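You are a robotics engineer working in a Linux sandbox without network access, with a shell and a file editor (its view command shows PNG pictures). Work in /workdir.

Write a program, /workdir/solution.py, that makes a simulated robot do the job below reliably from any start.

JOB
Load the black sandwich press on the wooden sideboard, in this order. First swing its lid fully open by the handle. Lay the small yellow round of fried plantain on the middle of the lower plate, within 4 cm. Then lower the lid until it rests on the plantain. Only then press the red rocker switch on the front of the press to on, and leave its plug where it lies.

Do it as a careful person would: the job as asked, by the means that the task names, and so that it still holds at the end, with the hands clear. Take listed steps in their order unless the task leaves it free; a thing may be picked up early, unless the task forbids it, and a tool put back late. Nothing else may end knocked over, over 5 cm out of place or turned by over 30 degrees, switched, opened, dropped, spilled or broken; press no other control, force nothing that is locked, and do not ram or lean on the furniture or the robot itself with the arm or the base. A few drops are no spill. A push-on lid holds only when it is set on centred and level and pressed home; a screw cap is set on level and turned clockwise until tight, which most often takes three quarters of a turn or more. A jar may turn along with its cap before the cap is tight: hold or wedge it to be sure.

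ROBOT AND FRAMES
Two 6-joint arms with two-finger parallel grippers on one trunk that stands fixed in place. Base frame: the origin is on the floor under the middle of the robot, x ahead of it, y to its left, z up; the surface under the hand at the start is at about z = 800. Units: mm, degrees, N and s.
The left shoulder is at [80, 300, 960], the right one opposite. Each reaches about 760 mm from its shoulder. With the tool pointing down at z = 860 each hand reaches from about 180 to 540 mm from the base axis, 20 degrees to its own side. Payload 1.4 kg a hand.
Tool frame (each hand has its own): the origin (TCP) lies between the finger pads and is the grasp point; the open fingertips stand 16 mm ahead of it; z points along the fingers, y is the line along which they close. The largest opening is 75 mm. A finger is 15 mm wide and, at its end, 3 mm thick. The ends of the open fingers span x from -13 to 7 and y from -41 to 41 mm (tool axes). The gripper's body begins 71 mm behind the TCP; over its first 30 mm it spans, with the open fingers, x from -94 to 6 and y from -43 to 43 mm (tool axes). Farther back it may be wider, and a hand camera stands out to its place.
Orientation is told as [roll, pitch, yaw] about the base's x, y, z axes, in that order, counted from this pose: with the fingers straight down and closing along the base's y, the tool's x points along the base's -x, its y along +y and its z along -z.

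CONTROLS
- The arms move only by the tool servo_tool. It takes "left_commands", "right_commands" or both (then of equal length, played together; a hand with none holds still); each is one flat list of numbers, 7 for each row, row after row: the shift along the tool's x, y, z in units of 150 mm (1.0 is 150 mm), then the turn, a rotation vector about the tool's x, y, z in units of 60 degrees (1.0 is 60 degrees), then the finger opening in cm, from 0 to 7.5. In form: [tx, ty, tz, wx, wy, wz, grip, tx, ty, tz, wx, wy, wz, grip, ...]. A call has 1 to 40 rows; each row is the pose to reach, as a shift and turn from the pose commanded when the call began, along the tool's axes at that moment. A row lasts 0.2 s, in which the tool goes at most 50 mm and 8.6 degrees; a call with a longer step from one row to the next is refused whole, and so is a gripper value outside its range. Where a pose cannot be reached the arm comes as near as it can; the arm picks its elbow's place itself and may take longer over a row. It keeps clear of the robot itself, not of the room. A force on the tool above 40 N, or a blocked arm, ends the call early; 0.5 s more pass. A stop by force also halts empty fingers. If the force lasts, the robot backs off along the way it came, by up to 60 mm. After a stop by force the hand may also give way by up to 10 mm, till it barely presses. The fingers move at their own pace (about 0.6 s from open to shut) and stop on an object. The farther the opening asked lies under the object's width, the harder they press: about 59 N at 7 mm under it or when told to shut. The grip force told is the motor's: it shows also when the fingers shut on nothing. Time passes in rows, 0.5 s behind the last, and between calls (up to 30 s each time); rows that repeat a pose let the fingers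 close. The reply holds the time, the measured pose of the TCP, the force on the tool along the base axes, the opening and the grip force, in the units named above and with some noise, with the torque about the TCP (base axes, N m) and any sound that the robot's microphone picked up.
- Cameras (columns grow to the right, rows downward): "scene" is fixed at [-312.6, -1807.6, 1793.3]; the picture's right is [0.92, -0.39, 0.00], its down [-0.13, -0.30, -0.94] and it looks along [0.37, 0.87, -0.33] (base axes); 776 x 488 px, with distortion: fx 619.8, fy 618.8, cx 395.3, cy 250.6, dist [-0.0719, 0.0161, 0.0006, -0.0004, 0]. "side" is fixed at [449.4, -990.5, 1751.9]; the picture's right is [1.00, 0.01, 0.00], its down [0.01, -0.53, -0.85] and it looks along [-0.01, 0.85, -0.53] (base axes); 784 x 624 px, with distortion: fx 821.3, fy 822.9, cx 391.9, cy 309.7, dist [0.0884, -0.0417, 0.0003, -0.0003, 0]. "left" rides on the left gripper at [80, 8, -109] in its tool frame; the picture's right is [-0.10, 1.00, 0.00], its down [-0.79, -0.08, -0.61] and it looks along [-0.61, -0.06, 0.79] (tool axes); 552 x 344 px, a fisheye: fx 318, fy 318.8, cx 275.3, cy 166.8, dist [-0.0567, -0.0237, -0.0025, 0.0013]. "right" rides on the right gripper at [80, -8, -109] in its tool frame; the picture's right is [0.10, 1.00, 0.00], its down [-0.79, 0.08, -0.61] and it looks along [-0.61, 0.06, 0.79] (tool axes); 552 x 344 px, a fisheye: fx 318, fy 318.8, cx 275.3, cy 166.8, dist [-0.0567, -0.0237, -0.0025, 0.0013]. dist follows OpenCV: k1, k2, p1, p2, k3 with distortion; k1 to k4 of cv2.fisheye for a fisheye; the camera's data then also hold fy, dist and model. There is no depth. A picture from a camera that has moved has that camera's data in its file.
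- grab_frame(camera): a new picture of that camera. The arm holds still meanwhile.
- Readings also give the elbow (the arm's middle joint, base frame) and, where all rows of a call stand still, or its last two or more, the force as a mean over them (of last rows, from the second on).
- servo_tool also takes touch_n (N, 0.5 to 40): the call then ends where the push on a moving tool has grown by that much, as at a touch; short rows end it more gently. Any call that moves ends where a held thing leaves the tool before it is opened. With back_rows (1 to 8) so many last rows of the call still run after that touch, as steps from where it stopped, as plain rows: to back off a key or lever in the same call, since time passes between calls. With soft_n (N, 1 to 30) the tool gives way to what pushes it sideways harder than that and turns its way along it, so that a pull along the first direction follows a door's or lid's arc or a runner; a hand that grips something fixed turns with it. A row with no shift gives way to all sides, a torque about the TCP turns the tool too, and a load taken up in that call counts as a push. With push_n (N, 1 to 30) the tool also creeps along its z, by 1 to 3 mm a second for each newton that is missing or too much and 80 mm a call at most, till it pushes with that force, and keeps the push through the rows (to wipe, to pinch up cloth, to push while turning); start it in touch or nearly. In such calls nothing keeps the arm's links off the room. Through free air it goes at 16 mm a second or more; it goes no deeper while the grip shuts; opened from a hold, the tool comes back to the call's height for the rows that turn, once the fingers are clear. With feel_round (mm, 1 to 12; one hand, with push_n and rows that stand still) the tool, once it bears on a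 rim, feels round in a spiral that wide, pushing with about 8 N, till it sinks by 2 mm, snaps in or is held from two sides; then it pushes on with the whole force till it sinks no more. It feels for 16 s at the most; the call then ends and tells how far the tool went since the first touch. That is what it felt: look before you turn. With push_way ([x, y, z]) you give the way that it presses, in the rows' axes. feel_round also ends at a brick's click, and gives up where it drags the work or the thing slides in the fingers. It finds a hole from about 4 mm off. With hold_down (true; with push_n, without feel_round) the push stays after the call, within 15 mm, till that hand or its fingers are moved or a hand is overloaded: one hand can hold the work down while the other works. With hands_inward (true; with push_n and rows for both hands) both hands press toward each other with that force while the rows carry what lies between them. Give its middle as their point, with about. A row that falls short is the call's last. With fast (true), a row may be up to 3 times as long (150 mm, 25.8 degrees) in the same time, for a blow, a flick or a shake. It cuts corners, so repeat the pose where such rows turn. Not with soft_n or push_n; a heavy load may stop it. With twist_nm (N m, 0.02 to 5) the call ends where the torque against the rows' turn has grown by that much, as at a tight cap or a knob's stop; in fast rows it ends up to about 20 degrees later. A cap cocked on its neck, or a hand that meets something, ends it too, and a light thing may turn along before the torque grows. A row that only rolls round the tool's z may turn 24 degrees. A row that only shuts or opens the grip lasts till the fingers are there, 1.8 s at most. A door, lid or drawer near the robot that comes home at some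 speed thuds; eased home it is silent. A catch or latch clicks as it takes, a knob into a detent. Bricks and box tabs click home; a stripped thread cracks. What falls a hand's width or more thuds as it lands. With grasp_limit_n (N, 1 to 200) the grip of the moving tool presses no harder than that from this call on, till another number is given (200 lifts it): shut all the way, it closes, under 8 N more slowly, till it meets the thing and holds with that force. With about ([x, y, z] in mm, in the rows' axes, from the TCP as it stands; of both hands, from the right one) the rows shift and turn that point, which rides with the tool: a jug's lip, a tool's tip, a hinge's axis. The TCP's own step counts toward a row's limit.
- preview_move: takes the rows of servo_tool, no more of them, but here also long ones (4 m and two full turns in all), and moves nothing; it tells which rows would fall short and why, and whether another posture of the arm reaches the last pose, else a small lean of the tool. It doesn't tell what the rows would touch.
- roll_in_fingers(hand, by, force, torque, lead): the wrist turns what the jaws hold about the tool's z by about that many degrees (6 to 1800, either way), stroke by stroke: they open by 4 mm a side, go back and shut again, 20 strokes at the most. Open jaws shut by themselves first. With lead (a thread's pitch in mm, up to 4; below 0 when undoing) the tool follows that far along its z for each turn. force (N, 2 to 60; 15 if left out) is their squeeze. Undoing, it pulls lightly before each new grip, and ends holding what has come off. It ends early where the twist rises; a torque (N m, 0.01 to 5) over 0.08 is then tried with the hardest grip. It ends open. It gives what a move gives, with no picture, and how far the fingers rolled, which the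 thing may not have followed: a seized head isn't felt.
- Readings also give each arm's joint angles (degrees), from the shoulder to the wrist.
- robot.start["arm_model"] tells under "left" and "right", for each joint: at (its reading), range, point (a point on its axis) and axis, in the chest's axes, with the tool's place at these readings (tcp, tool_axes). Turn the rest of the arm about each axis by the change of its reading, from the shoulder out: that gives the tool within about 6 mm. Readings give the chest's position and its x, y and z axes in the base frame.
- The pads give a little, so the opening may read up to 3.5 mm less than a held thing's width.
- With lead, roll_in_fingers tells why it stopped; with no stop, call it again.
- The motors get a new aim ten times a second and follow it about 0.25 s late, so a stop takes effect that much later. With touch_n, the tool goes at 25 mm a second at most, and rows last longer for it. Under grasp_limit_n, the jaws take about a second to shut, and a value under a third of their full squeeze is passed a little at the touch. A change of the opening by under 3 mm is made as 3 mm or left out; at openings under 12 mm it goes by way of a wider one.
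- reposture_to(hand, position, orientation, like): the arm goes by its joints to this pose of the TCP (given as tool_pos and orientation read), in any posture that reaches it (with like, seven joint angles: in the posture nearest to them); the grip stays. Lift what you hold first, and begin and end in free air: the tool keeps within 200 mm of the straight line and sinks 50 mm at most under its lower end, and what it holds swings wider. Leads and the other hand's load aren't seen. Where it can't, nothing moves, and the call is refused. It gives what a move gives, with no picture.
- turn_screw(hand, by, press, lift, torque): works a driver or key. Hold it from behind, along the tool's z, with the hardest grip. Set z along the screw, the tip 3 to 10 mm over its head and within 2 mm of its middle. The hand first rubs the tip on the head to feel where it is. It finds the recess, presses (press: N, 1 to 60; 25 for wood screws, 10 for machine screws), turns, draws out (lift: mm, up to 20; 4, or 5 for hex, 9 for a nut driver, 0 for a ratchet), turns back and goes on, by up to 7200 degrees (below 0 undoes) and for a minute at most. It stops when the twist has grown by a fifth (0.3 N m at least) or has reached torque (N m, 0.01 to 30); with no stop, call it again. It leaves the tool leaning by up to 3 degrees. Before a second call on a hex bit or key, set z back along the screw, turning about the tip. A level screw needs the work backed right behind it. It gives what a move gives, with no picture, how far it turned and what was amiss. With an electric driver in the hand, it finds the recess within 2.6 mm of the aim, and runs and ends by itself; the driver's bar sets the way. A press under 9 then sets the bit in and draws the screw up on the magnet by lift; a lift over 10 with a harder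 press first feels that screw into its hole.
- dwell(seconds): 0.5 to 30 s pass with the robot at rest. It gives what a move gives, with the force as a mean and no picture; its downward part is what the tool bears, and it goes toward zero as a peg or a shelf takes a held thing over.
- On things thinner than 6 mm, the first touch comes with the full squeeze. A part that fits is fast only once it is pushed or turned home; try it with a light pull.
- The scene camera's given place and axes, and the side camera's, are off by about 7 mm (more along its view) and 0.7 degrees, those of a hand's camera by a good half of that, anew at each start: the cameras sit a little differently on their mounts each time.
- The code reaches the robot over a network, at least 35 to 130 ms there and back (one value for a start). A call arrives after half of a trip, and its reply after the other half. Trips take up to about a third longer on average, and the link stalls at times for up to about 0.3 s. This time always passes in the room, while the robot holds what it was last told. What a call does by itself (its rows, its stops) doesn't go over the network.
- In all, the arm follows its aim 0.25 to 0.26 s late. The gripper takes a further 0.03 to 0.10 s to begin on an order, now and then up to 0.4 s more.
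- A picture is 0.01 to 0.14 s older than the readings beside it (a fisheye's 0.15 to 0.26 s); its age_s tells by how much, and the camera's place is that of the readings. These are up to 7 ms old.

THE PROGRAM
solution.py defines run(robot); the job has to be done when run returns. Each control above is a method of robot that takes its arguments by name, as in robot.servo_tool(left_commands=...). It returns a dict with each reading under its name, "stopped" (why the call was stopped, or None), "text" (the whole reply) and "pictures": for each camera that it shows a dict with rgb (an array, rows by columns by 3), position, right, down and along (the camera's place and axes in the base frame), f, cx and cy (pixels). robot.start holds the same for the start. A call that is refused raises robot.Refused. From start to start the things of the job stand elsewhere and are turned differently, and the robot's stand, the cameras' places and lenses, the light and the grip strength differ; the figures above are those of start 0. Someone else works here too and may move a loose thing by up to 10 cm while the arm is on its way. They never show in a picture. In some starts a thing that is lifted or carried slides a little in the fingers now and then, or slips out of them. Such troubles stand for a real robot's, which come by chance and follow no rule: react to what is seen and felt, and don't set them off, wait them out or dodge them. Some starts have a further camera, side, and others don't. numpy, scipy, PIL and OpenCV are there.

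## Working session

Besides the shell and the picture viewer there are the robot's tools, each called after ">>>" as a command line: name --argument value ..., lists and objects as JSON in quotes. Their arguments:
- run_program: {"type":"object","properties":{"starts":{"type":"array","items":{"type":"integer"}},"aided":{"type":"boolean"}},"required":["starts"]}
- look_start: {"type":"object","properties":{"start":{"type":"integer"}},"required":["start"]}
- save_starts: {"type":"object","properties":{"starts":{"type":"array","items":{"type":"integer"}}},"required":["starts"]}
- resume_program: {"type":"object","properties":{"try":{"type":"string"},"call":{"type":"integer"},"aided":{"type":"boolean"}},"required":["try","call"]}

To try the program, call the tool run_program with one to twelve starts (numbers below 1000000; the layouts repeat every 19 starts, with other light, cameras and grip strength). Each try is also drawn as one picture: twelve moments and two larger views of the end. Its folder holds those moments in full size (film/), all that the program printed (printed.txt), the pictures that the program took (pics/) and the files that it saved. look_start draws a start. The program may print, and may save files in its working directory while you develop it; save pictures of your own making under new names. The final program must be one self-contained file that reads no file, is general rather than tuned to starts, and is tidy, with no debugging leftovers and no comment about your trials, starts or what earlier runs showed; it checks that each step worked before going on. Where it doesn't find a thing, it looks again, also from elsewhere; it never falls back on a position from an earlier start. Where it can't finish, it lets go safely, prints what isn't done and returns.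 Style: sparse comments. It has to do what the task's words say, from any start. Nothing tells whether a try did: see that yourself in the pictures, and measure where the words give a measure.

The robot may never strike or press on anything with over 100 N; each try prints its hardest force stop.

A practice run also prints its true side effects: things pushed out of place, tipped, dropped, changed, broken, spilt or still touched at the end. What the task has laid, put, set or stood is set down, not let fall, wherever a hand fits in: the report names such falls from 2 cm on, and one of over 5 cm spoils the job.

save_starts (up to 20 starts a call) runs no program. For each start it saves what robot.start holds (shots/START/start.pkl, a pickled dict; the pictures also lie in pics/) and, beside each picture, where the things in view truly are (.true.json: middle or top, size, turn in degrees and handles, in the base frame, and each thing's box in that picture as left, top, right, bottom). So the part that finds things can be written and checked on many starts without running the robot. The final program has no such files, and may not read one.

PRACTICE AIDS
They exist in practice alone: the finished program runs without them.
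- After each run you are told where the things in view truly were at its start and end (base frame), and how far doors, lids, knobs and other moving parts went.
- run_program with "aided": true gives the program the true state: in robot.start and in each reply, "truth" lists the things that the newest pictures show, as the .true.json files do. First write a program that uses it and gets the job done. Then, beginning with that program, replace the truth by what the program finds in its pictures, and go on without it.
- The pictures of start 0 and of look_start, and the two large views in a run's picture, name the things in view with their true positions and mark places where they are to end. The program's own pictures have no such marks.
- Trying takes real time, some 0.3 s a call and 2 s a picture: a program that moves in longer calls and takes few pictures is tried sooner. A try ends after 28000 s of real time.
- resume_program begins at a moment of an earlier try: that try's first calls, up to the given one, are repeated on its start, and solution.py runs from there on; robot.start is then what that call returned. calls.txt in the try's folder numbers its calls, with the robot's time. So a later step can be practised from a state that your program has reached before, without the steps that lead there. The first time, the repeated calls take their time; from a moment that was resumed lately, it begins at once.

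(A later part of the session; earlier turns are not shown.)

```bash
cd /workdir && wc -l part1.py part2.py debug.py && cat part1.py
```

```text
  653 part1.py
  416 part2.py
   56 debug.py
 1125 total
"""Open the sandwich press, lay the plantain in, lower the lid and switch the press on.

The hand cameras fit a model of the press's outline. Each fit refines both the press's place
and the arms' joint errors, so that all moves are planned in true coordinates (mm, degrees).
"""
import itertools
from collections import namedtuple

import cv2
import numpy as np
from scipy.linalg import block_diag
from scipy.ndimage import map_coordinates
from scipy.spatial.transform import Rotation

TABLE = 800.0
UP = np.array([0.0, 0.0, 1.0])
DOWN = np.diag([-1.0, 1.0, -1.0])
VIEWPOINTS = [((400, -320, 1030), 58, 54), ((340, -300, 1060), 45, 56), ((430, -330, 1060), 75, 56),
              ((340, -280, 1060), 20, 60)]  # place, heading and dip of the right hand

# Press frame: origin in the middle of the hinge, x along it, y to the back, z up.
HINGE_HEIGHT = 71.0
BASE_BLOCKS = [((-150, -249, -61.5), (150, -21, -27), 15), ((-137, -237, -30), (137, -32, -18), 1),
               ((-125, -224, -20), (125, -44, -13.5), 1), ((-88, -21, -57), (88, 13, -8), 2)]
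LID_BLOCKS = [((-150, -248, 4.5), (150, -21.5, 46.5), 19), ((-136, -237.5, -5), (136, -31, 8), 1),
              ((-76, -23, 1), (76, 10, 22), 8)]
HANDLE_BEND = [(105, -240), (105, -281), (99, -295), (85, -301)]
HANDLE_HEIGHT, HANDLE_RADIUS = 14.4, 10.0
PLATE = np.array([0.0, -134.0, -13.0])
PLATE_HALF = np.array([137.0, 103.0])
ROCKER = np.array([110.0, -255.0, -43.5])
ROCKER_ON_SIDE = np.array([110.0, -257.0, -50.5])
LAMP = np.array([86.0, -250.0, -43.0])
SWITCH_FORCES = (9, 9.5, 10.5, 10.5, 12, 14, 17, 21)
LID_OPEN, LID_ON_FOOD = 100.0, 5.2
ANY_LID = [0.0, LID_OPEN, 7.0, 20.0, 40.0, 60.0, 80.0]
FOOD_RADIUS, FOOD_HALF_HEIGHT, FOOD_ROUNDING = 16.0, 11.0, 3.5

# Tool frame; y counts outward from a finger's inner face.
FINGER_OUTLINE = np.array([(-56, 3, -39), (-39.7, 1.3, -24.4), (-6.9, -0.5, 12), (4.8, 0, 15.5),
                           (6.8, 1.9, 13.9), (8, 6.3, -14.9), (7.9, 22.2, -53.3), (6, 23.1, -63)])
PAD = np.array([-1.0, 0.0, 8.0])
TIP = np.array([4.0, 0.0, 15.5])
JOINT_STIFFNESS = np.array([80e3, 80e3, 80e3, 10e3, 10e3, 10e3])
MOST_LEAD = np.array([10.0, 10.0, 14.0])
JOINT_ERROR = np.array([1.2, 2.2, 2.5, 2.8, 2.2, 2.8])
JOINT_PLAY = np.array([0.2, 0.3, 0.2, 0.35, 0.35, 0.35])


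class Trouble(Exception):
    pass


def norm(v):
    return np.linalg.norm(v, axis=-1)


def unit(v):
    return v / (norm(v)[..., None] + 1e-9)


def expm(w):
    return Rotation.from_rotvec(w, degrees=True).as_matrix()


def logm(R):
    return Rotation.from_matrix(R).as_rotvec(degrees=True)


def rx(angle):
    return expm([angle, 0, 0])


def rz(angle):
    return expm([0, 0, angle])


def aim(heading, dip, roll=0):
    """Tool axes with the fingers pointing along a heading, dipped below the horizontal."""
    return rz(heading) @ expm([0, dip - 90, 0]) @ DOWN @ rz(roll)


def camera_axes(picture):
    return Rotation.from_matrix([picture["right"], picture["down"], picture["along"]]).as_matrix()


class Arm:
    """One arm. Its methods take and give true poses: the readings plus the estimated bias."""

    def __init__(self, robot, side):
        self.robot, self.side, self.reply = robot, side, robot.start
        model = robot.start["arm_model"][side]
        self.used = used = [i for i, axis in enumerate(model["axis"]) if any(axis)]
        chest = np.array(robot.start["chest position"])
        self.zero = np.array(model["at"])[used]
        self.limits = np.array(model["range"])[used]
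        self.points = np.array(model["point"])[used] + chest
        self.axes = unit(np.array(model["axis"])[used])
        self.tcp = np.array(model["tcp"]) + chest
        self.tool = Rotation.from_matrix(np.array(model["tool_axes"]).T).as_matrix()
        self.bias = np.zeros(6)
        self.grip, self.clicks = 75.0, 0
        self.sent = self.read = self.read_joints()
        p, R = self.read_pose()
        picture = robot.start["pictures"][side]
        self.eye, self.eye_axes = (picture["position"] - p) @ R, camera_axes(picture) @ R
        self.eye_shift, self.eye_info = np.zeros(3), np.zeros((3, 3))

    @property
    def opening(self):
        return float(self.reply[self.side + "_opening"])

    def read_pose(self):
        turn = Rotation.from_euler("xyz", self.reply[self.side + "_orientation"], degrees=True)
        return np.array(self.reply[self.side + "_tool_pos"]), turn.as_matrix() @ DOWN

    def read_joints(self):
        return self.solve(*self.read_pose(), np.array(self.reply[self.side + "_joint angles"])[self.used])[0]

    def pose(self):
        return self.chain(self.read + self.bias)[:2]

    def bearing(self, point):
        dx, dy = (point - self.points[0])[:2]
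        return np.degrees(np.arctan2(dy, dx))

    def chain(self, q):
        R, t, points, axes = np.eye(3), np.zeros(3), [], []
        for point, axis, turn in zip(self.points, self.axes, expm(self.axes * (q - self.zero)[:, None])):
            points.append(R @ point + t)
            axes.append(R @ axis)
            t, R = t + R @ (point - turn @ point), R @ turn
        return R @ self.tcp + t, R @ self.tool, np.array(points), np.array(axes)

    def solve(self, p, R, seed=None):
        """Joint angles for a pose, and their least distance from a limit (-1: out of reach)."""
        for q in (self.sent + self.bias if seed is None else seed, np.array([self.bearing(p), 35, 90, 10, 90, 0])):
            for _ in range(40):
                at, turned, points, axes = self.chain(q)
                miss = np.r_[p - at, 3.5 * logm(R @ turned.T)]
                if norm(miss) < 0.02:
                    return q, min((q - self.limits[:, 0]).min(), (self.limits[:, 1] - q).min())
                J = np.vstack([np.cross(axes, at - points).T, 200 * axes.T])
                step = np.degrees(np.linalg.solve(J.T @ J + 25 * np.eye(6), J.T @ miss))
                q = np.clip(q + step * min(1, 15 / abs(step).max()), *self.limits.T)
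        return q, -1

    def joints_for(self, poses):
        q, path = None, []
        for p, R in poses:
            q, room = self.solve(p, R, q)
            if room < 0:
                raise Trouble(f"the {self.side} hand cannot reach {np.round(p)}")
            path.append(q)
        return path

    def follow(self, path, grip=None, mm=30, hold=1, **options):
        """Go through true joint angles, at most mm a row, and rest for hold rows."""
        rows = [self.sent]
        for q in path:
            start, goal = rows[-1], q - self.bias
            if (goal < self.limits[:, 0] + 1).any() or (goal > self.limits[:, 1] - 1).any():
                raise Trouble(f"the {self.side} arm would come to a joint limit")
            for count in itertools.count(1):
                steps = np.linspace(start, goal, count + 1)
                poses = [self.chain(s)[:2] for s in steps]
                if all(norm(a[0] - b[0]) <= mm and norm(logm(a[1] @ b[1].T)) <= 6
                       for a, b in zip(poses, poses[1:])):
                    break
            rows += list(steps[1:])
        rows = rows[1:] + [rows[-1]] * hold
        self.grip = self.grip if grip is None else grip
        for first in range(0, len(rows), 40):
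            self.send(rows[first:first + 40], options)

    def send(self, rows, options):
        p0, R0 = self.chain(self.sent)[:2]
        flat = []
        for q in rows:
            p, R = self.chain(q)[:2]
            flat += [*((p - p0) @ R0 / 150), *(logm(R0.T @ R) / 60), self.grip / 10]
        self.reply = self.robot.servo_tool(**{self.side + "_commands": [float(v) for v in flat]}, **options)
        self.read, self.sent = self.read_joints(), rows[-1]
        self.clicks += "click" in str(self.reply.get("heard"))
        if self.reply["stopped"] or norm(self.read_pose()[0] - p) > 70:
            self.sent = self.read
            raise Trouble(f"the {self.side} hand was stopped: {self.reply['stopped'] or 'it fell short'}")

    def line(self, p, R=None, mm=20, **options):
        p0, R0 = self.chain(self.sent + self.bias)[:2]
        turn = np.zeros(3) if R is None else logm(R @ R0.T)
        count = int(max(norm(p - p0) / (0.9 * mm), norm(turn) / 5)) + 1
        shares = np.arange(1, count + 1) / count
        self.follow(self.joints_for([(p0 + k * (p - p0), expm(k * turn) @ R0) for k in shares]), mm=mm, **options)

    def set_grip(self, grip, **options):
        self.follow([], grip=grip, **options)

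    def settle(self, p, R, within=1.5, tries=5):
        """Creep onto a nearby pose, leading the command by as much as friction holds the arm back."""
        for _ in range(tries):
            here = self.pose()[0]
            if norm(here - p) < within:
                break
            lead = self.chain(self.sent + self.bias)[0] - here
            self.line(p + np.clip(lead, -MOST_LEAD, MOST_LEAD), R, mm=4)

    def hull(self, q, opening):
        """Centres and radii of balls that stand for the gripper, its camera and the forearm."""
        balls = [(x, side * (opening / 2 + y), z, -8 if z >= 0 else 0) for side in (-1, 1) for x, y, z in
                 [(-7, 0, 15), (6, 0, 15), (-7, 3, 15), (6, 3, 15), (7, 5, 0), (-22, 4, 0), (8, 7, -15),
                  (-36, 6, -15), (8, 15, -35), (-60, 10, -35), (8, 23, -53), (-94, 12, -50), (6, 24, -68)]]
        balls += [(x, y, z, 0) for x in range(-94, 7, 25) for y in (-45, 0, 45) for z in (-71, -101)]
        balls += [(-44, 0, z, 30) for z in range(-100, -201, -20)]
        balls += [(x, self.eye[1], -120, 7) for x in range(-10, 80, 20)] + [(90, self.eye[1], -120, 19)]
        balls = np.array(balls, float)
        p, R, points, axes = self.chain(q)
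        motor = points[4] + (40 if self.side == "left" else -40) * axes[4]
        links = np.vstack([motor, np.linspace(points[2], points[3], 5)])
        return np.vstack([p + balls[:, :3] @ R.T, links]), np.r_[balls[:, 3], [34] * len(links)]


class Shape:
    """The press in its own frame at one lid angle, as rounded blocks and rods."""

    CORNERS = np.array(list(itertools.product((-1.0, 1.0), repeat=3)))
    EDGES = [(i, j) for i in range(8) for j in range(i) if i ^ j in (1, 2, 4)]

    def __init__(self, lid):
        self.blocks, edges = [], []
        for blocks, on_lid in ((BASE_BLOCKS, 0), (LID_BLOCKS, 1)):
            R = rx(-lid * on_lid)
            for low, high, radius in blocks:
                middle, half = R @ np.add(low, high) / 2, np.subtract(high, low) / 2 - radius
                self.blocks.append((R, middle, half, radius))
                corners = middle + (self.CORNERS * half) @ R.T
                edges += [(corners[i], corners[j], radius, on_lid) for i, j in self.EDGES]
        bends = HANDLE_BEND + [(-x, y) for x, y in HANDLE_BEND[::-1]]
        bends = [rx(-lid) @ (x, y, HANDLE_HEIGHT) for x, y in bends]
        edges += [(a, b, HANDLE_RADIUS, 1) for a, b in zip(bends, bends[1:])]
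        self.start, end, self.radius, self.on_lid = map(np.array, zip(*edges))
        self.along = end - self.start

    def distance(self, points):
        to = points[:, None] - self.start
        share = np.clip((to * self.along).sum(2) / norm(self.along) ** 2, 0, 1)
        least = (norm(to - share[..., None] * self.along) - self.radius).min(1)
        for R, middle, half, radius in self.blocks:
            out = abs((points - middle) @ R) - half
            least = np.minimum(least, norm(np.maximum(out, 0)) + np.minimum(out.max(1), 0) - radius)
        return least

    def hit(self, eye, rays):
        a, t = self.start - eye, self.along
        ra, rt, at, tt = rays @ a.T, rays @ t.T, (a * t).sum(1), (t * t).sum(1)
        share = np.clip((ra * rt - at) / (tt - rt ** 2 + 1e-6), 0, 1)
        depth = ra + share * rt
        gap = (a * a).sum(1) + 2 * share * at + share ** 2 * tt - depth ** 2
        hit = ((gap < self.radius ** 2) & (depth > 0)).any(1)
        for R, middle, half, _ in self.blocks:
            sides = (np.array([-half, half]) - (eye - middle) @ R)[:, None] / (rays @ R + 1e-12)
            leave = sides.max(0).min(1)
            hit |= (sides.min(0).max(1) < leave) & (leave > 0)
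        return hit

    def outline(self, eye):
        """Points of the silhouette seen from eye, their normals, and which belong to the lid."""
        counts = (norm(self.along) / 5).astype(int) + 1
        edge = np.repeat(np.arange(len(counts)), counts)
        share = np.concatenate([(np.arange(n) + 0.5) / n for n in counts])
        centre, tangent = self.start[edge] + share[:, None] * self.along[edge], unit(self.along)[edge]
        thick = np.flatnonzero(self.radius > 9)
        ends, first = np.unique(np.vstack([self.start[thick], (self.start + self.along)[thick]]).round(2),
                                axis=0, return_index=True)
        across = unit(np.cross(eye - ends, UP))
        for angle in np.arange(8) * np.pi / 8:
            spun = across * np.cos(angle) + np.cross(unit(eye - ends), across) * np.sin(angle)
            centre, tangent = np.vstack([centre, ends]), np.vstack([tangent, spun])
            edge = np.r_[edge, np.tile(thick, 2)[first]]
        to_eye = eye - centre
        to_eye -= (to_eye * tangent).sum(1)[:, None] * tangent
        lean = np.minimum(self.radius[edge] / (norm(to_eye) + 1e-9), 1)[:, None]
        aside = np.cross(tangent, unit(to_eye)) * np.sqrt(1 - lean ** 2)
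        normals = np.vstack([unit(to_eye) * lean + aside, unit(to_eye) * lean - aside])
        edge = np.tile(edge, 2)
        points = np.tile(centre, (2, 1)) + self.radius[edge, None] * normals
        for gap in (0.0006, 0.012):
            free = ~self.hit(eye, unit(unit(points - eye) + gap * normals))
            points, normals, edge = points[free], normals[free], edge[free]
        return points, normals, self.on_lid[edge]


def sample(image, pixels, order=1):
    return map_coordinates(image, [pixels[..., 1], pixels[..., 0]], order=order, mode="nearest")


def robust_step(J, offsets, weights, reach, info, prior):
    """The change that best explains the offsets, outliers aside, and what they tell about it."""
    step = np.zeros(J.shape[1])
    for scale in (reach, reach / 2, reach / 2.5):
        trust = weights / (1 + ((offsets - J @ step) / scale) ** 2) ** 2
        gained = (J.T * trust) @ J
        step = np.linalg.solve(gained + info, (J.T * trust) @ offsets + info @ prior)
    return step, gained


class View:
    """A picture from a hand camera, balanced on the dark grey of the gripper."""

    def __init__(self, arm, empty=True):
        self.arm = arm
        self.lens = arm.robot.grab_frame(camera=arm.side)["pictures"][arm.side]
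        R = camera_axes(self.lens).T @ arm.eye_axes
        self.q = arm.solve(self.lens["position"] - R @ arm.eye, R, arm.read)[0]
        rgb = cv2.GaussianBlur(self.lens["rgb"].astype(np.float32), (0, 0), 0.7)
        own = rgb[self.gripper_mask(0) > 0]
        low, high = np.percentile(own.sum(1), [15, 55])
        grey = np.median(own[(own.sum(1) >= low) & (own.sum(1) <= high)], 0) + 1
< truncated lines 324-384 >
        rise, offsets = mean[:, 5:] - mean[:, :-5], offsets[4:-4]
        clear = rise / (abs(mean[:, 5:] + mean[:, :-5]) / 2 + 0.7)
        best = np.argmax(np.minimum(clear, 0.6) * np.exp(-0.6 * (offsets / reach) ** 2) + 0.02 * rise, 1)
        row = np.arange(len(best))
        for _ in range(5):
            best = np.clip(best, 1, len(offsets) - 2)
            near = rise[row[:, None], best[:, None] + [-1, 0, 1]]
            found = offsets[best] + 0.25 * np.clip((near[:, 0] - near[:, 2]) / (near @ [1, -2, 1] - 1e-9), -1, 1)
            best = best + near.argmax(1) - 1
        return found, np.clip((clear[row, best] - 0.08) / 0.2, 0, 1)

    def sight_fingers(self):
        """Refine where the camera sits on the gripper from the fingers' outline."""
        arm, points, ahead = self.arm, [], []
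        for k, count in enumerate((2, 14, 5, 2, 12, 16, 3)):
            if k >= 3 or arm.opening > 50:
                a, b = FINGER_OUTLINE[k:k + 2] + [0, arm.opening / 2, 0]
                points += [a + (b - a) * (i + 0.5) / count for i in range(count)]
                ahead += [unit(b - a)] * count
        side = np.repeat([1, -1], len(points))[:, None]
        points, ahead = (np.vstack([v, np.multiply(v, [1, -1, 1])]) for v in (points, ahead))
        run = unit(self.tool_pixels(points + ahead) - self.tool_pixels(points))
        outward = run[:, ::-1] * [1, -1] * side
        if not arm.eye_info.any():
            shifts = np.array(list(itertools.product(np.arange(-10, 10.1, 1.25), repeat=3)))
            score = self.contrast(self.tool_pixels(points - shifts[:, None]), outward).sum(1)
            arm.eye_shift = shifts[np.argmax(score - norm(shifts) ** 2 / 60)]
        before, info = arm.eye_shift, 0.5 * arm.eye_info + np.eye(3) / 25
        for reach in (6, 4, 3, 3):
            pixels = self.tool_pixels(points)
            offsets, clear = self.edges(pixels, outward, reach)
            J = ((self.tool_pixels(points - 0.1 * np.eye(3)[:, None]) - pixels) * outward).sum(2).T / 0.1
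            step, gained = robust_step(J, offsets, clear / 4, reach, info, before - arm.eye_shift)
            arm.eye_shift = arm.eye_shift + step
        arm.eye_info = 0.5 * arm.eye_info + gained

    def blobs(self, strength, level):
        """The pixels of each patch of a colour, largest first."""
        mask = cv2.morphologyEx((strength > level).astype(np.uint8), cv2.MORPH_OPEN, np.ones((3, 3)))
        count, labels, stats, _ = cv2.connectedComponentsWithStats(mask)
        order = 1 + np.argsort(-stats[1:, cv2.CC_STAT_AREA])
        return [np.argwhere(labels == i)[:, ::-1] for i in order[:8]]

    def yellow_patches(self):
        """Yellow blobs cut at half their own strength, which leaves out their reflections."""
        patches = []
        for blob in self.blobs(self.yellow, 0.21):
            inside = np.zeros(self.yellow.shape, np.uint8)
            inside[blob[:, 1], blob[:, 0]] = 1
            near = cv2.dilate(inside, np.ones((5, 5))) > 0
            around = (cv2.dilate(inside, np.ones((13, 13))) > 0) & ~near
            level = (np.median(self.yellow[inside > 0]) + np.median(self.yellow[around])) / 2
            lit = self.tint > 0.45 * np.percentile(self.tint[inside > 0], 70)
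            patches += self.blobs(self.yellow * near * lit, level)[:1]
        return patches

    def held_food(self):
        """The middle of the plantain between the fingers in the tool frame, or None."""
        eye = self.arm.eye + self.arm.eye_shift
        for patch in self.yellow_patches()[:1]:
            centre = eye + unit(self.rays(patch).mean(0)) @ self.arm.eye_axes * norm(PAD - eye)
            if len(patch) > 1200 and norm(centre - PAD) < 25:
                return centre
        return None


Fit = namedtuple("Fit", "state info share length rocker")
Food = namedtuple("Food", "centre height axis on_plate whole misfit")
PROBE = 0.02
PROBES = np.vstack([np.zeros(23), PROBE * np.eye(23)])


class Press:
    """Joint estimate of the press's pose and both arms' biases.

    A fit's state holds x, y, z and yaw of the press, the left and the right arm's bias,
    the looking arm's play in this picture and the lid's angle.
    """

    def __init__(self, arms):
        self.arms, self.lid = arms, 0.0
        self.rng = np.random.default_rng(0)
        priors = []
        for arm in arms:
            p, _, points, axes = arm.chain(arm.read)
            J = np.radians(np.cross(axes, p - points)).T
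            priors.append(np.linalg.inv(np.diag(JOINT_ERROR ** -2) + J.T @ J / 8 ** 2))
        self.first_cov = block_diag(np.diag([0, 0, 2.0 ** 2, 0]), *priors)
        self.forget()

    def forget(self):
        self.mean, self.cov = np.r_[0, 0, TABLE + HINGE_HEIGHT, np.zeros(13)], self.first_cov
        for arm in self.arms:
            arm.bias = np.zeros(6)

    @property
    def axes(self):
        return rz(self.mean[3])

    @property
    def table(self):
        return self.mean[2] - HINGE_HEIGHT

    def place(self, point):
        return self.mean[:3] + self.axes @ point

    def local(self, points):
        return (points - self.mean[:3]) @ self.axes

    def doubt(self, mm, degrees):
        self.cov[[0, 1, 3], [0, 1, 3]] += np.square([mm, mm, degrees])

    def bias_of(self, arm, state):
        first = 4 + 6 * self.arms.index(arm)
        return state[..., first:first + 6] + state[..., 16:22]

    def project(self, view, state, changes, points, on_lid):
        """Pixels of points of the press for each of several small changes of a state."""
        bias = self.bias_of(view.arm, state)
        eye, axes = view.camera(bias)
        joints, joint_axes = view.arm.chain(view.q + bias)[2:]
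        turns = self.bias_of(view.arm, changes)
        eyes = eye + np.radians(turns) @ np.cross(joint_axes, eye - joints)
        cameras = expm(turns @ joint_axes) @ axes.T
        moved = points + np.radians(changes[:, 22, None, None]) * on_lid[:, None] * np.cross(points, [1, 0, 0])
        yaws = expm(-(state[3] + changes[:, 3:4]) * UP)
        return view.pixels((moved @ yaws + (state[:3] + changes[:, :3] - eyes)[:, None]) @ cameras)

    def outline(self, view, state):
        eye = (view.camera(self.bias_of(view.arm, state))[0] - state[:3]) @ rz(state[3])
        points, normals, on_lid = Shape(state[22]).outline(eye)
        run = unit(np.cross(normals, points - eye))
        pixels, ahead, beside = (self.project(view, state, np.zeros((1, 23)), points + 0.1 * d, on_lid)[0]
                                 for d in (0, run, normals))
        outward = unit(ahead - pixels)[:, ::-1] * [1, -1]
        outward *= np.sign(((beside - pixels) * outward).sum(1))[:, None]
        weight = 1 / np.exp(-(norm(pixels[:, None] - pixels) / 3) ** 2).sum(1)
        return points, on_lid, pixels, outward, weight

    def candidates(self, view, prior, cov, count=3000):
        """The best few of many states drawn from the prior, judged by the contrast along their outline."""
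        points, on_lid, pixels, outward, weight = self.outline(view, prior)
        some = np.searchsorted(np.cumsum(weight), np.linspace(0.01, 0.99, 110) * weight.sum())
        changes = 1.2 * self.rng.standard_normal((count, 23)) @ np.linalg.cholesky(cov).T

        def rocker(changes):
            return self.project(view, prior, changes, ROCKER[None], np.zeros(1))[:, 0]

        expected = rocker(PROBES)
        J = (expected[1:] - expected[0]).T / PROBE
        sureness = np.linalg.inv(J @ cov @ J.T + np.eye(2))
        for spot in view.red_spots[:3]:
            if (spot - expected[0]) @ sureness @ (spot - expected[0]) < 20:
                for _ in range(3):
                    changes += (spot - rocker(changes)) @ sureness @ J @ cov
                break
        pixels = self.project(view, prior, changes, points[some], on_lid[some])
        score = (view.contrast(pixels, outward[some]) * view.shows(pixels, view.hidden)).mean(1)
        return [(score[i], prior + changes[i], prior) for i in np.argsort(-score)[:4]]

    def refine(self, view, state, prior, info):
        for reach in (14, 10, 7, 5, 4, 3, 3):
            points, on_lid, pixels, outward, weight = self.outline(view, state)
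            seen = view.shows(pixels, view.hidden)
            if seen.sum() < 20:
                return Fit(state, info, 0, 0, False)
            points, on_lid, pixels, outward, weight = (v[seen] for v in (points, on_lid, pixels, outward, weight))
            offsets, clear = view.edges(pixels, outward, reach)
            moved = self.project(view, state, PROBES, np.vstack([points, ROCKER]), np.r_[on_lid, 0])
            slopes = (moved[1:] - moved[0]) / PROBE
            J, trust = (slopes[:, :-1] * outward).sum(2).T, 0.25 * weight * clear
            length = weight[(abs(offsets) < np.maximum(1.7, 1.3 * norm(J[:, :3]))) & (clear > 0.3)].sum()
            spots = [spot - moved[0, -1] for spot in view.red_spots if norm(spot - moved[0, -1]) < 1.5 * reach]
            for spot in spots[:1]:
                J, offsets, trust = np.vstack([J, slopes[:, -1].T]), np.r_[offsets, spot], np.r_[trust, 1, 1]
            step, gained = robust_step(J, offsets, trust, reach, info, prior - state)
            state = state + step
        return Fit(state, info + gained, length / weight.sum(), length, bool(spots))

    def fit(self, view, means, cov, lids, share):
        """Match the outline, starting around each mean and lid angle; keep the result if it is good."""
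        cov = block_diag(cov, np.diag(np.r_[JOINT_PLAY, 2.5 if lids else 0.3] ** 2))
        info = np.linalg.inv(cov)
        priors = [np.r_[mean, np.zeros(6), lid] for mean in means for lid in lids or [self.lid]]
        starts = sorted((c for prior in priors for c in self.candidates(view, prior, cov)), key=lambda c: -c[0])
        starts = [(priors[0], priors[0])] + [c[1:] for c in starts[:3 + len(priors) // 2]]
        best, merit = None, 0
        for state, prior in starts:
            fit = self.refine(view, state, prior, info)
            surprise = (fit.state - prior) @ info @ (fit.state - prior)
            worth = fit.length * fit.share + 15 * fit.rocker - surprise / 2
            if fit.share + 0.1 * fit.rocker > share and fit.length > 25 and surprise < 45 and worth > merit:
                best, merit = fit, worth
        if best:
            self.mean, self.cov = best.state[:16], np.linalg.inv(best.info)[:16, :16]
            self.lid = max(best.state[22], 0)
            view.arm.bias = self.bias_of(view.arm, best.state)
        return best

    def track(self, view, lids=()):
        """Refine the estimate from a picture, and the lid's angle too if guesses for it are given."""
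        if_moved = self.cov + np.diag(np.r_[25.0, 25, 0, 5, np.zeros(12)] ** 2)
        return self.fit(view, [self.mean], self.cov, lids, 0.58) or self.fit(view, [self.mean], if_moved, lids, 0.72)

    def sees_rocker(self, view):
        """Like track, but where shadow hides the outline, the rocker and a part of it will do."""
        fit = self.track(view) or self.fit(view, [self.mean], self.cov, (), 0.4)
        return bool(fit and (fit.rocker or fit.share > 0.58))

    def agrees(self, view):
        """Whether a picture too poor to measure in shows the press about where it is thought to be."""
        prior = np.r_[self.mean, np.zeros(6), self.lid]
        info = np.linalg.inv(block_diag(self.cov, np.diag(np.r_[JOINT_PLAY, 0.3] ** 2)))
        return self.refine(view, prior, prior, info).share > 0.25

    def find(self, view, lids):
        """Search afresh, around each red spot that could be the rocker."""
        eye, axes = view.camera()
        cov = self.cov.copy()
        cov[[0, 1, 3], :] = cov[:, [0, 1, 3]] = 0
        cov[[0, 1, 3], [0, 1, 3]] = np.square([60, 60, 7])
        for spot in view.red_spots[:3]:
            ray = view.rays(spot) @ axes
            if ray[2] < -0.1:
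                rocker = eye + ray * (self.mean[2] + ROCKER[2] - eye[2]) / ray[2]
                yaws = np.degrees(np.arctan2(ray[1], ray[0])) - 90 + np.arange(-60, 61, 12)
                means = [np.r_[rocker - rz(yaw) @ ROCKER, yaw, self.mean[4:]] for yaw in yaws]
                if self.fit(view, means, cov, lids, 0.8):
                    return True
        return False

    def clearance(self, arm, joints, opening):
        """The least gap from the arm to press and sideboard; the fingertips may come nearer."""
        shape, least = Shape(self.lid), np.inf
        for q in joints:
            points, radii = arm.hull(q, opening)
            gaps = np.minimum(shape.distance(self.local(points)), points[:, 2] - self.table)
            least = min(least, (gaps - radii).min())
        return least

    def food_in(self, view):
        """The yellow patch most like the plantain, placed by the planes that touch its outline."""
        eye, axes = view.camera()
        found = []
        for patch in view.yellow_patches():
            rays = view.rays(patch) @ axes
            middle = unit(rays.mean(0))
            across = unit(np.cross(middle, UP))
            angles = np.arange(24)[:, None] * np.pi / 12
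            ways = np.cos(angles) * across + np.sin(angles) * np.cross(middle, across)
            spread = (rays / (rays @ middle)[:, None]) @ ways.T
            planes = unit(ways - (spread.max(0) + 0.35 / view.lens["f"])[:, None] * middle)
            free = view.shows(patch[spread.argmax(0)], view.gripper)
            if free.sum() < 6 or middle[2] > -0.05:
                continue
            plate = self.place(PLATE)[2]
            over_plate = self.local(eye + middle * (plate + FOOD_HALF_HEIGHT - eye[2]) / middle[2]) - PLATE
            on_plate = bool((abs(over_plate[:2]) < PLATE_HALF).all())
            for axis in [UP] + [rz(angle)[0] for angle in range(0, 180, 10)]:
                tilt = abs(planes @ axis)
                extent = (FOOD_ROUNDING + (FOOD_HALF_HEIGHT - FOOD_ROUNDING) * tilt
                          + (FOOD_RADIUS - FOOD_ROUNDING) * np.sqrt(1 - tilt ** 2))
                height = (plate if on_plate else self.table) + (FOOD_HALF_HEIGHT if axis[2] else FOOD_RADIUS)
                expected = eye + middle * (height - eye[2]) / middle[2]
                loose = 0.015 * norm(expected - eye) / -middle[2]
                scale = view.lens["f"] / norm(expected - eye)
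                offsets = scale * (planes @ (eye - expected) - extent)
                step = robust_step(scale * planes, offsets, 0.3 * free, 5, np.eye(3) / loose ** 2, np.zeros(3))[0]
                rest = abs(offsets - scale * planes @ step)[free]
                misfit = np.minimum(rest, 4).mean() / (0.6 + 0.25 * scale) + (norm(step) / loose / 4) ** 2
                misfit += (0 if axis[2] else 0.25) + 0.5 * (1 - free.mean())
                if misfit < 2:
                    found.append(Food(expected + step, height, axis, on_plate, free.all(), misfit))
        return min(found, key=lambda food: food.misfit, default=None)
```

```bash
cd /workdir && cat part2.py && cat debug.py
```

```text
class Job:
    """The left hand works the lid; the right hand lays the plantain in and presses the switch."""

    STEPS = ("open the lid", "lay the plantain on the plate", "lower the lid onto it", "switch the press on")

    def __init__(self, robot):
        self.left, self.right = Arm(robot, "left"), Arm(robot, "right")
        self.press = Press([self.left, self.right])
        self.viewpoints = itertools.cycle(VIEWPOINTS)
        self.food, self.nudge = None, np.zeros(3)
        self.found = self.at_handle = self.at_food = False
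        self.steps_done = 0

    def run(self):
        for arm in (self.right, self.left):
            x, y, z = arm.pose()[0]
            x = np.clip(x - 60, 270, x)
            arm.line(np.array([x, y, z + 5]), mm=12, hold=0)
            arm.line(np.array([x, y, max(z, TABLE + 200)]), aim(0, 80))
        self.find_press([0.0])
        for _ in range(3):
            self.steps_done = 0
            self.attempt(self.open_lid, 4, self.free_left)
            self.attempt(self.load, 8, self.free_right)
            self.attempt(self.lower_lid, 3, self.free_left)
            if self.press.lid > LID_ON_FOOD / 2:
                break
        else:
            self.steps_done = 1
            raise Trouble("the lid shuts as if the plate were empty")
        self.attempt(self.switch_on, len(SWITCH_FORCES), lambda: self.check_press([self.press.lid]))
        self.stand_back()

    def attempt(self, step, tries, recover):
        """Repeat a step until it passes its own check."""
        for failures in range(tries):
            try:
                step(failures)
                break
            except Trouble as trouble:
                if failures == tries - 1:
                    raise
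                print(f"Trying again to {self.STEPS[self.steps_done]}: {trouble}.")
                recover()
        self.steps_done += 1

    def travel(self, arm, p, R, **options):
        """Go to a pose by the joints, over the top if the direct way passes near the press."""
        start, goal = arm.sent + arm.bias, arm.joints_for([(p, R)])[0]
        if not self.found:
            return arm.follow([goal], **options)
        p0, R0 = arm.chain(start)[:2]
        need = min(25, self.press.clearance(arm, [start, goal], arm.grip)) - 4
        for lift in (None, 0, 50, 110):
            stops = [start, goal]
            if lift is not None:
                top = max(p0[2], p[2]) + lift
                stops[1:1] = arm.joints_for([(np.r_[p0[:2], top], R0), (np.r_[p[:2], top], R)])
            way = np.vstack([np.linspace(a, b, 12) for a, b in zip(stops, stops[1:])])
            if self.press.clearance(arm, way, arm.grip) > need:
                return arm.follow(stops[1:], **options)
        raise Trouble(f"no free way for the {arm.side} hand")

    def go(self, arm, point, heading, dip, **options):
        """Travel to a pose given in the press's frame."""
        self.travel(arm, self.press.place(point), self.press.axes @ aim(heading, dip), **options)

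    def find_press(self, lids):
        """Search from viewpoints not tried last time, and confirm the find from straight ahead."""
        for p, heading, dip in itertools.islice(self.viewpoints, len(VIEWPOINTS)):
            self.travel(self.right, np.array(p, float), aim(heading, dip), grip=75, hold=2)
            if self.press.find(View(self.right), lids):
                self.found = True
                if self.sees_press(lids):
                    return
        raise Trouble("the sandwich press was not found")

    def sees_press(self, lids):
        self.stand_back()
        return self.press.track(View(self.right), lids)

    def check_press(self, lids):
        if not self.sees_press(lids):
            self.find_press(lids + ANY_LID)

    def stand_back(self):
        self.go(self.right, (20, -480, 125), 80, 54, grip=75, hold=2)

    def choose(self, poses, opening, rise, bend=48):
        """The first right-hand pose with room and a bent elbow (a stretched arm jerks), else the best."""
        best, merit = None, 0.45
        for p, R in poses:
            q, room = self.right.solve(p, R)
            if room > 5 and q[2] / bend > merit and self.right.solve(p + rise * UP, R, q)[1] > 5:
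                worth = min(self.press.clearance(self.right, [q], opening) / 10, q[2] / bend)
                if worth > merit:
                    best, merit = (p, R), worth
            if merit >= 1:
                break
        if best is None:
            raise Trouble("no room for the right hand")
        return best

    def handle_pose(self, lid, back=0.0, up=0.0):
        """The left hand astride the bar, leaning so that its wrist can follow the whole swing."""
        lean, frame = rx(38), self.press.axes @ rx(-lid)
        R = lean @ aim(0, 28)
        p = np.array([-35, HANDLE_BEND[-1][1], HANDLE_HEIGHT]) + (up - 8) * lean[:, 2] - back * R[:, 2]
        return self.press.mean[:3] + frame @ p, frame @ R

    def hand_angle(self):
        now, shut = self.press.local(self.left.pose()[0]), self.press.local(self.handle_pose(0)[0])
        return np.degrees(np.arctan2(now[2], -now[1]) - np.arctan2(shut[2], -shut[1]))

    def swing_lid(self, start, end, pace=2.0, hold=0):
        angles = np.linspace(start, end, int(abs(end - start) / pace) + 2)
        self.left.follow(self.left.joints_for([self.handle_pose(a) for a in angles]), hold=hold)

    def reach_handle(self):
        left, press = self.left, self.press
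        looks = [((-215, -110, 205), aim(-12, 60), True),
                 ((-150, -260, 140), aim(-2, 70), True),
                 ((-150, -305, 105), rx(24) @ aim(0, 48), False)]
        if press.lid < 15:
            for point, R, needed in looks:
                self.travel(left, press.place(point), press.axes @ R, grip=75, hold=2)
                if not press.track(View(left)) and needed:
                    raise Trouble("the left hand does not see the press")
        self.travel(left, *self.handle_pose(press.lid, 70, 60), grip=58)
        self.at_handle = True
        left.line(*self.handle_pose(press.lid, 60), hold=2)
        if press.lid < 15 and not press.agrees(View(left)):
            raise Trouble("the handle is not where it was")
        left.line(*self.handle_pose(press.lid, 10), mm=8)
        left.settle(*self.handle_pose(press.lid), within=2.5)

    def grip_handle(self):
        if not self.at_handle:
            self.reach_handle()
        self.left.set_grip(0, grasp_limit_n=30)
        if not self.holds_handle():
            raise Trouble("the fingers missed the handle")

    def holds_handle(self):
        return self.at_handle and self.left.grip == 0 and abs(self.left.opening - 2 * HANDLE_RADIUS) < 8

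    def ease_down(self, start):
        """Lower the lid and stop a little under its rest, where the soft arm no longer carries it."""
        if start > 13:
            self.swing_lid(start, 12)
        self.swing_lid(min(start, 12), LID_ON_FOOD - 1.2, pace=0.6, hold=3)
        self.press.lid = LID_ON_FOOD
        self.press.doubt(2, 0.7)

    def free_left(self):
        """Leave the handle, but never with the lid where it would fall."""
        if not self.at_handle:
            return
        if self.holds_handle() and LID_ON_FOOD + 2 < self.hand_angle() < 90:
            self.ease_down(self.hand_angle())
        for grip in (30, 42, 58):
            self.left.set_grip(max(grip, self.left.grip), hold=2)
        angle = self.hand_angle()
        self.left.line(*self.handle_pose(angle, 70, 15), mm=12, hold=0)
        self.left.line(*self.handle_pose(angle, 70, 70), hold=0)
        self.at_handle = False
        self.go(self.left, (-215, -110, 205), -12, 60)

    def open_lid(self, failures):
        if failures:
            self.press.forget()
            self.find_press(ANY_LID)
        if self.press.lid < LID_OPEN - 3.5:
            self.grip_handle()
            self.swing_lid(self.press.lid, LID_OPEN + 1.5 + failures, hold=3)
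            self.left.set_grip(40, hold=3)
            self.press.doubt(2, 0.7)
            self.check_press([LID_OPEN])
            self.look_at_plate([self.press.lid])
        if self.press.lid < LID_OPEN - 3.5:
            raise Trouble(f"the lid stands at {self.press.lid:.0f} degrees")

    def lower_lid(self, failures):
        self.stand_back()
        if self.press.lid > LID_ON_FOOD + 2.5:
            self.grip_handle()
            self.ease_down(self.press.lid)
            self.free_left()
            self.check_press([LID_ON_FOOD, 0.0, 12.0])
        if self.press.lid > LID_ON_FOOD + 2.5:
            raise Trouble(f"the lid stands at {self.press.lid:.0f} degrees")

    def look_at_plate(self, lids=()):
        if self.press.lid < 80:
            return None
        heading = self.right.bearing(self.press.place(PLATE)) - self.press.mean[3]
        self.go(self.right, (-70, -300, 100), heading, 60, grip=75, hold=2)
        view = View(self.right)
        self.press.track(view, lids)
        return self.press.food_in(view)

    def look_for_food(self, point, distance):
        """Look at a point with the part of the picture that the fingers leave free."""
        heading, arm = self.right.bearing(point), self.right
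        for dip in (72, 62, 54):
            R = aim(heading, dip)
            p = point - distance * aim(heading, dip - 19)[:, 2] - R @ arm.eye
            q, room = arm.solve(p, R)
            if room > 5 and self.press.clearance(arm, [q], 75) > 25:
                self.travel(arm, p, R, grip=75, hold=2)
                return self.press.food_in(View(arm))
        return None

    def find_food(self):
        """A close sighting of the plantain: where it was last seen, else anywhere in reach."""
        spots = [np.array([x, y, TABLE]) for y in (-230, -20) for x in (460, 350, 590)]
        glimpses = itertools.chain([self.food], (self.look_for_food(spot, 330) for spot in spots),
                                   (self.look_at_plate() for _ in range(1)))
        for food in glimpses:
            for _ in range(3):
                food = food and self.look_for_food(food.centre, 210)
                if food and food.whole:
                    return food
        raise Trouble("the plantain was not found")

    def grasp_poses(self, food):
        """Upright, it is taken at the dip at which it is laid down; on its side, steeply, to turn it flat."""
        heading = self.right.bearing(food.centre)
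        if food.axis[2]:
            dips = (45, 40, 35) if food.on_plate else (48, 55, 62, 70)
            turns = [aim(heading + turn, dip) for dip in dips for turn in (0, -15, 15, -30, 30, -50, 50, -75, 75)]
        else:
            along = (np.degrees(np.arctan2(food.axis[1], food.axis[0])) - heading + 90) % 180 - 90
            turns = [aim(heading + turn, dip) for dip in (105, 97, 90, 70, 50)
                     for turn in (along, along - np.copysign(180, along))]
        centre = np.r_[food.centre[:2], food.height + (2.5 if food.axis[2] else 0)]
        return [(centre - R @ PAD, R) for R in turns]

    def pick(self, food):
        """Take the plantain, looking again on the way in; gives its axis in the tool frame."""
        arm = self.right
        for _ in range(4):
            p, R = self.choose(self.grasp_poses(food), 62, 30)
            self.travel(arm, p + 25 * UP - 35 * R[:, 2], R, grip=62, hold=2)
            before, food = food, self.press.food_in(View(arm))
            if food is None:
                raise Trouble("the plantain is no longer there")
            if food.whole and norm(food.centre - before.centre) < 15:
                break
        else:
            raise Trouble("the plantain does not stay in one place")
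        p = p + food.centre - np.r_[before.centre[:2], before.height]
        self.at_food = True
        arm.line(p + 10 * UP - 5 * R[:, 2], R, mm=8, hold=2)
        again = self.press.food_in(View(arm))
        if again is None or norm(again.centre - food.centre) > 14:
            raise Trouble("the plantain is not between the fingers")
        arm.settle(p + 0.8 * (again.centre - food.centre), R)
        arm.set_grip(0, grasp_limit_n=4)
        if not self.holds_food():
            raise Trouble("the fingers missed the plantain")
        arm.line(p + 30 * UP, R, mm=8)
        return food.axis @ R

    def holds_food(self):
        return self.at_food and self.right.grip == 0 and 17 < self.right.opening < 38

    def held_centre(self, view):
        centre = view.held_food()
        if centre is None or not self.holds_food():
            raise Trouble("the plantain slipped out")
        return centre

    def lay_down(self, axis):
        """Carry the held plantain low over sideboard and plate, and set it down in the middle."""
        arm, press = self.right, self.press
        held, middle = self.held_centre(View(arm, empty=False)), press.place(PLATE)
        heading = self.right.bearing(middle)

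        def tilt(R):
            return np.arccos(min(abs((R @ axis)[2]), 1))

        def over(spot, R):
            height = FOOD_HALF_HEIGHT * np.cos(tilt(R)) + (FOOD_RADIUS - FOOD_ROUNDING) * np.sin(tilt(R))
            return spot + height * UP - R @ held

        ways = [(aim(heading + turn, dip), short, turn)
                for dip in range(34, 106, 2) for turn in (0, 12, -12) for short in (0, 8, 16)]
        ways.sort(key=lambda way: np.degrees(tilt(way[0])) + 0.5 * way[1] + 0.05 * abs(way[2]))
        p, R = self.choose(((over(middle - short * rz(heading)[:, 0], R), R) for R, short, _ in ways), 50, 45)
        spot = press.local(middle + p - over(middle, R))
        here, turned = arm.pose()
        top = middle[2] + 48
        gate = press.place([-20, BASE_BLOCKS[0][0][1] - 65, 0])
        if press.local(here)[1] < press.local(gate)[1]:
            here = np.r_[gate[:2], here[2]]
            dip = np.degrees(np.arctan2(-turned[2, 2], -turned[2, 0]))
            arm.line(here, aim(self.right.bearing(gate), min(dip, 60)), mm=15, hold=0)
        arm.line(np.r_[here[:2], top], mm=12, hold=0)
        arm.line(np.r_[p[:2], top], R, mm=15, hold=2)
        view = View(arm, empty=False)
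        held = self.held_centre(view)
        press.fit(view, [press.mean], press.cov, (), 0.58)
        p = over(press.place(spot), R)
        arm.line(p + 9 * UP, R, mm=6)
        arm.settle(p, R, within=2.5, tries=4)
        self.release_food()

    def release_food(self):
        for grip in (42, 56):
            self.right.set_grip(max(grip, self.right.grip), hold=2)
        p, R = self.right.pose()
        self.right.line(p + 55 * UP - 25 * R[:, 2], R, mm=10, hold=0)
        self.at_food = False

    def free_right(self):
        """Set down what the right hand holds on whatever lies under it, and draw back."""
        if self.holds_food():
            p, R = self.right.pose()
            over_plate = (abs(self.press.local(p) - PLATE)[:2] < PLATE_HALF + 15).all()
            surface = self.press.place(PLATE)[2] if over_plate else self.press.table
            self.right.line(np.r_[p[:2], surface + 24], R, mm=6, hold=2)
        if self.at_food:
            self.release_food()

    def in_place(self, food):
        return bool(food and food.on_plate and food.axis[2]
                    and norm((self.press.local(food.centre) - PLATE)[:2]) < 29)

    def load(self, failures):
        self.food = self.find_food()
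        if not self.in_place(self.food):
            self.lay_down(self.pick(self.food))
            self.food = self.look_at_plate()
            if not self.in_place(self.food):
                raise Trouble("the plantain does not lie flat on the middle of the plate")

    def switch_on(self, failures):
        arm, press = self.right, self.press
        turns = [press.axes @ aim(90 - turn, dip, 90) for turn in (10, 15, 20, 25, 30) for dip in (24, 22)]
        R = self.choose([(press.place(ROCKER_ON_SIDE) - R @ TIP, R) for R in turns], 0, 10, bend=56)[1]
        slant = R[:, 2] @ press.axes[:, 0]
        spot = ROCKER_ON_SIDE + [7 * slant - 4, 0, 0] + self.nudge

        def before_rocker(distance, up=0.0):
            return press.place(spot + [0, -distance, up]) - R @ TIP, R

        self.travel(arm, *before_rocker(110, 45), grip=0, grasp_limit_n=200)
        try:
            for distance, up in ((70, 10), (26, 3)):
                arm.line(*before_rocker(distance, up), mm=10, hold=2)
                if not press.sees_rocker(View(arm)):
                    raise Trouble("the switch cannot be seen")
            arm.clicks = 0
            for distance in (21, 17, 13, 10, 7, 4, 2):
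                arm.settle(*before_rocker(distance), tries=1)
            slid = self.push(spot, SWITCH_FORCES[failures])
            arm.line(*before_rocker(30, 3), mm=8, hold=2)
            if not (self.lamp_lit(View(arm)) or arm.clicks):
                self.nudge = np.clip(self.nudge + self.better_aim(slid), -6, 6)
                raise Trouble("the switch did not go over")
        finally:
            arm.line(*before_rocker(110, 45), mm=15, hold=0)

    def push(self, spot, most):
        """Build up force through the soft joints, holding the tip on its spot, then work it lower."""
        arm, press = self.right, self.press

        def tip():
            p, R = arm.pose()
            return press.local(p + R @ TIP)

        touch, start, aside = arm.sent + arm.bias, tip(), np.zeros(3)
        points, axes = arm.chain(arm.read + arm.bias)[2:]
        give = np.degrees(np.cross(axes, press.place(start) - points) @ press.axes / JOINT_STIFFNESS[:, None])
        press.doubt(2, 0.7)
        for inward, lower in [(f, 1) for f in np.arange(3, most, 1.5)] + [(most, z) for z in (1, 3, 5, 7, 9)]:
            if arm.clicks or tip()[1] - start[1] > 7:
                break
            aside -= 0.12 * (tip() - spot - [1.5, 0, -lower]) * [1, 0, 1]
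            arm.follow([touch + give @ (aside + [0, inward, -0.08 * inward])], mm=4)
        slid = tip() - start
        arm.follow([touch], mm=10, hold=0)
        return slid

    @staticmethod
    def better_aim(slid):
        """Aim lower if the tip held still in vain, else away from the edge that it slid over."""
        if slid[1] < 6:
            return [0, 0, -2]
        if slid[0] > 2:
            return [-4, 0, 0]
        return [0, 0, 1.5] if slid[2] < slid[0] else [3, 0, 0]

    def lamp_lit(self, view):
        eye, axes = view.camera()
        column, row = view.pixels(axes @ (self.press.place(LAMP) - eye)).astype(int)
        patch = view.lens["rgb"][max(row - 14, 0):max(row + 14, 0), max(column - 14, 0):max(column + 14, 0)]
        return (patch[..., 0] > 200).sum() > 25


def run(robot):
    job = Job(robot)
    try:
        job.run()
    except (Trouble, robot.Refused) as trouble:
        print(f"Stopped: {trouble}. Not done: {', '.join(job.STEPS[job.steps_done:]) or 'stand back'}.")
        for let_go in (job.free_right, job.free_left):
            try:
                let_go()
            except (Trouble, robot.Refused) as trouble:
                print(f"Could not draw back: {trouble}.")
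    else:
        print("The press is loaded, shut on the plantain and switched on.")


# ---- development hooks ----
import pickle, time
np.set_printoptions(precision=1, suppress=True, linewidth=200)
LOG, DBG = [], []
def dbg(*a): DBG.append(' '.join(map(str, a)))
_print = print
def print(*a): dbg(*a); _print(*a)
class Rec:
    def __init__(s, r): s.r, s.start, s.Refused = r, r.start, r.Refused; LOG.append(('start', {}, r.start))
    def servo_tool(s, **k):
        x = s.r.servo_tool(**k); LOG.append(('servo', k, x))
        note = [l for l in x['text'].split('\n') if not l.startswith(('stops so', 't:', 'left_', 'right_', 'chest', 'left j', 'right j'))]
        if note: dbg('   NOTE', x['t'], ' | '.join(note)[:200])
        return x
    def grab_frame(s, **k):
        x = s.r.grab_frame(**k); LOG.append(('grab', k, x)); return x
def truth(name):
    for kind, k, x in LOG[::-1]:
        if kind == 'grab':
            t = x.get('truth') or []; t = t['things'] if isinstance(t, dict) else t
            return next((y for y in t if y['name'] == name), None)
def wrap(cls, name, after):
    f = getattr(cls, name)
    def g(s, *a, **k):
        r = f(s, *a, **k); after(s, r, *a, **k); return r
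    g.__name__ = name; setattr(cls, name, g)
def npic(): return sum(k == 'grab' for k, _, _ in LOG) - 1
def show_fit(s, r, view, *a, **k):
    t = truth('sandwich press plate')
    dbg(f' fit#{npic()} {view.arm.side[0]}', f'{r.share:.2f}/{r.length:.0f} lid {s.lid:.1f} {s.mean[:4]} b{view.arm.bias}' if r else 'FAILED', f"true {t['now']} {t['pivot'][:2]}" if t else '')
def show_food(s, r, view):
    t = truth('fried plantain round')
    dbg(f' food#{npic()}', f'{r.centre} up{r.axis[2]:.0f} pl{r.on_plate:d} wh{r.whole:d} {r.misfit:.2f}' if r else None, f"true {t['centre']} {t['tilt']}" if t else '')
def show_settle(s, r, p, R, **k):
    dbg(f' settle {s.side[0]} t{s.reply["t"]} miss {s.pose()[0]-p} F{np.array(s.reply[s.side+"_contact_force"])}')
def show_swing(s, r, a, b, **k):
    dbg(f' swing {a:.0f}>{b:.0f} hand {s.hand_angle():.1f} op {s.left.opening} miss {s.left.pose()[0]-s.handle_pose(b)[0]} F{np.array(s.left.reply["left_contact_force"])}')
wrap(Press, 'fit', show_fit); wrap(Press, 'food_in', show_food); wrap(Arm, 'settle', show_settle); wrap(Job, 'swing_lid', show_swing)
wrap(View, 'held_food', lambda s, r: dbg(' held', r, s.arm.opening))
wrap(Job, 'lamp_lit', lambda s, r, v: dbg(f' lamp#{npic()}', r))
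wrap(Job, 'choose', lambda s, r, P, op, *a, **k: dbg(' choose', r[0], 'head %.0f dip %.0f' % (np.degrees(np.arctan2(r[1][1, 2], r[1][0, 2])), np.degrees(np.arcsin(-r[1][2, 2]))), 'gap %.0f elbow %.0f' % (s.press.clearance(s.right, [s.right.solve(*r)[0]], op), s.right.solve(*r)[0][2])))
SNAP, JOB = [], []
wrap(Job, '__init__', lambda s, r, *a: JOB.append(s))
_view = View.__init__
def snap_view(s, arm, *a, **k):
    P = JOB[-1].press
    SNAP.append(pickle.loads(pickle.dumps(dict(side=arm.side, read=arm.read, bias=arm.bias, opening=arm.opening, shift=arm.eye_shift, info=arm.eye_info, mean=P.mean, cov=P.cov, lid=P.lid, kw=k, step=JOB[-1].steps_done))))
    _view(s, arm, *a, **k)
View.__init__ = snap_view
_run = run
def run(robot):
    try: _run(Rec(robot))
    finally:
        pickle.dump(LOG, open('log.pkl', 'wb')); pickle.dump(SNAP, open('snap.pkl', 'wb')); open('dbg.txt', 'w').write('\n'.join(DBG) + '\n')
```

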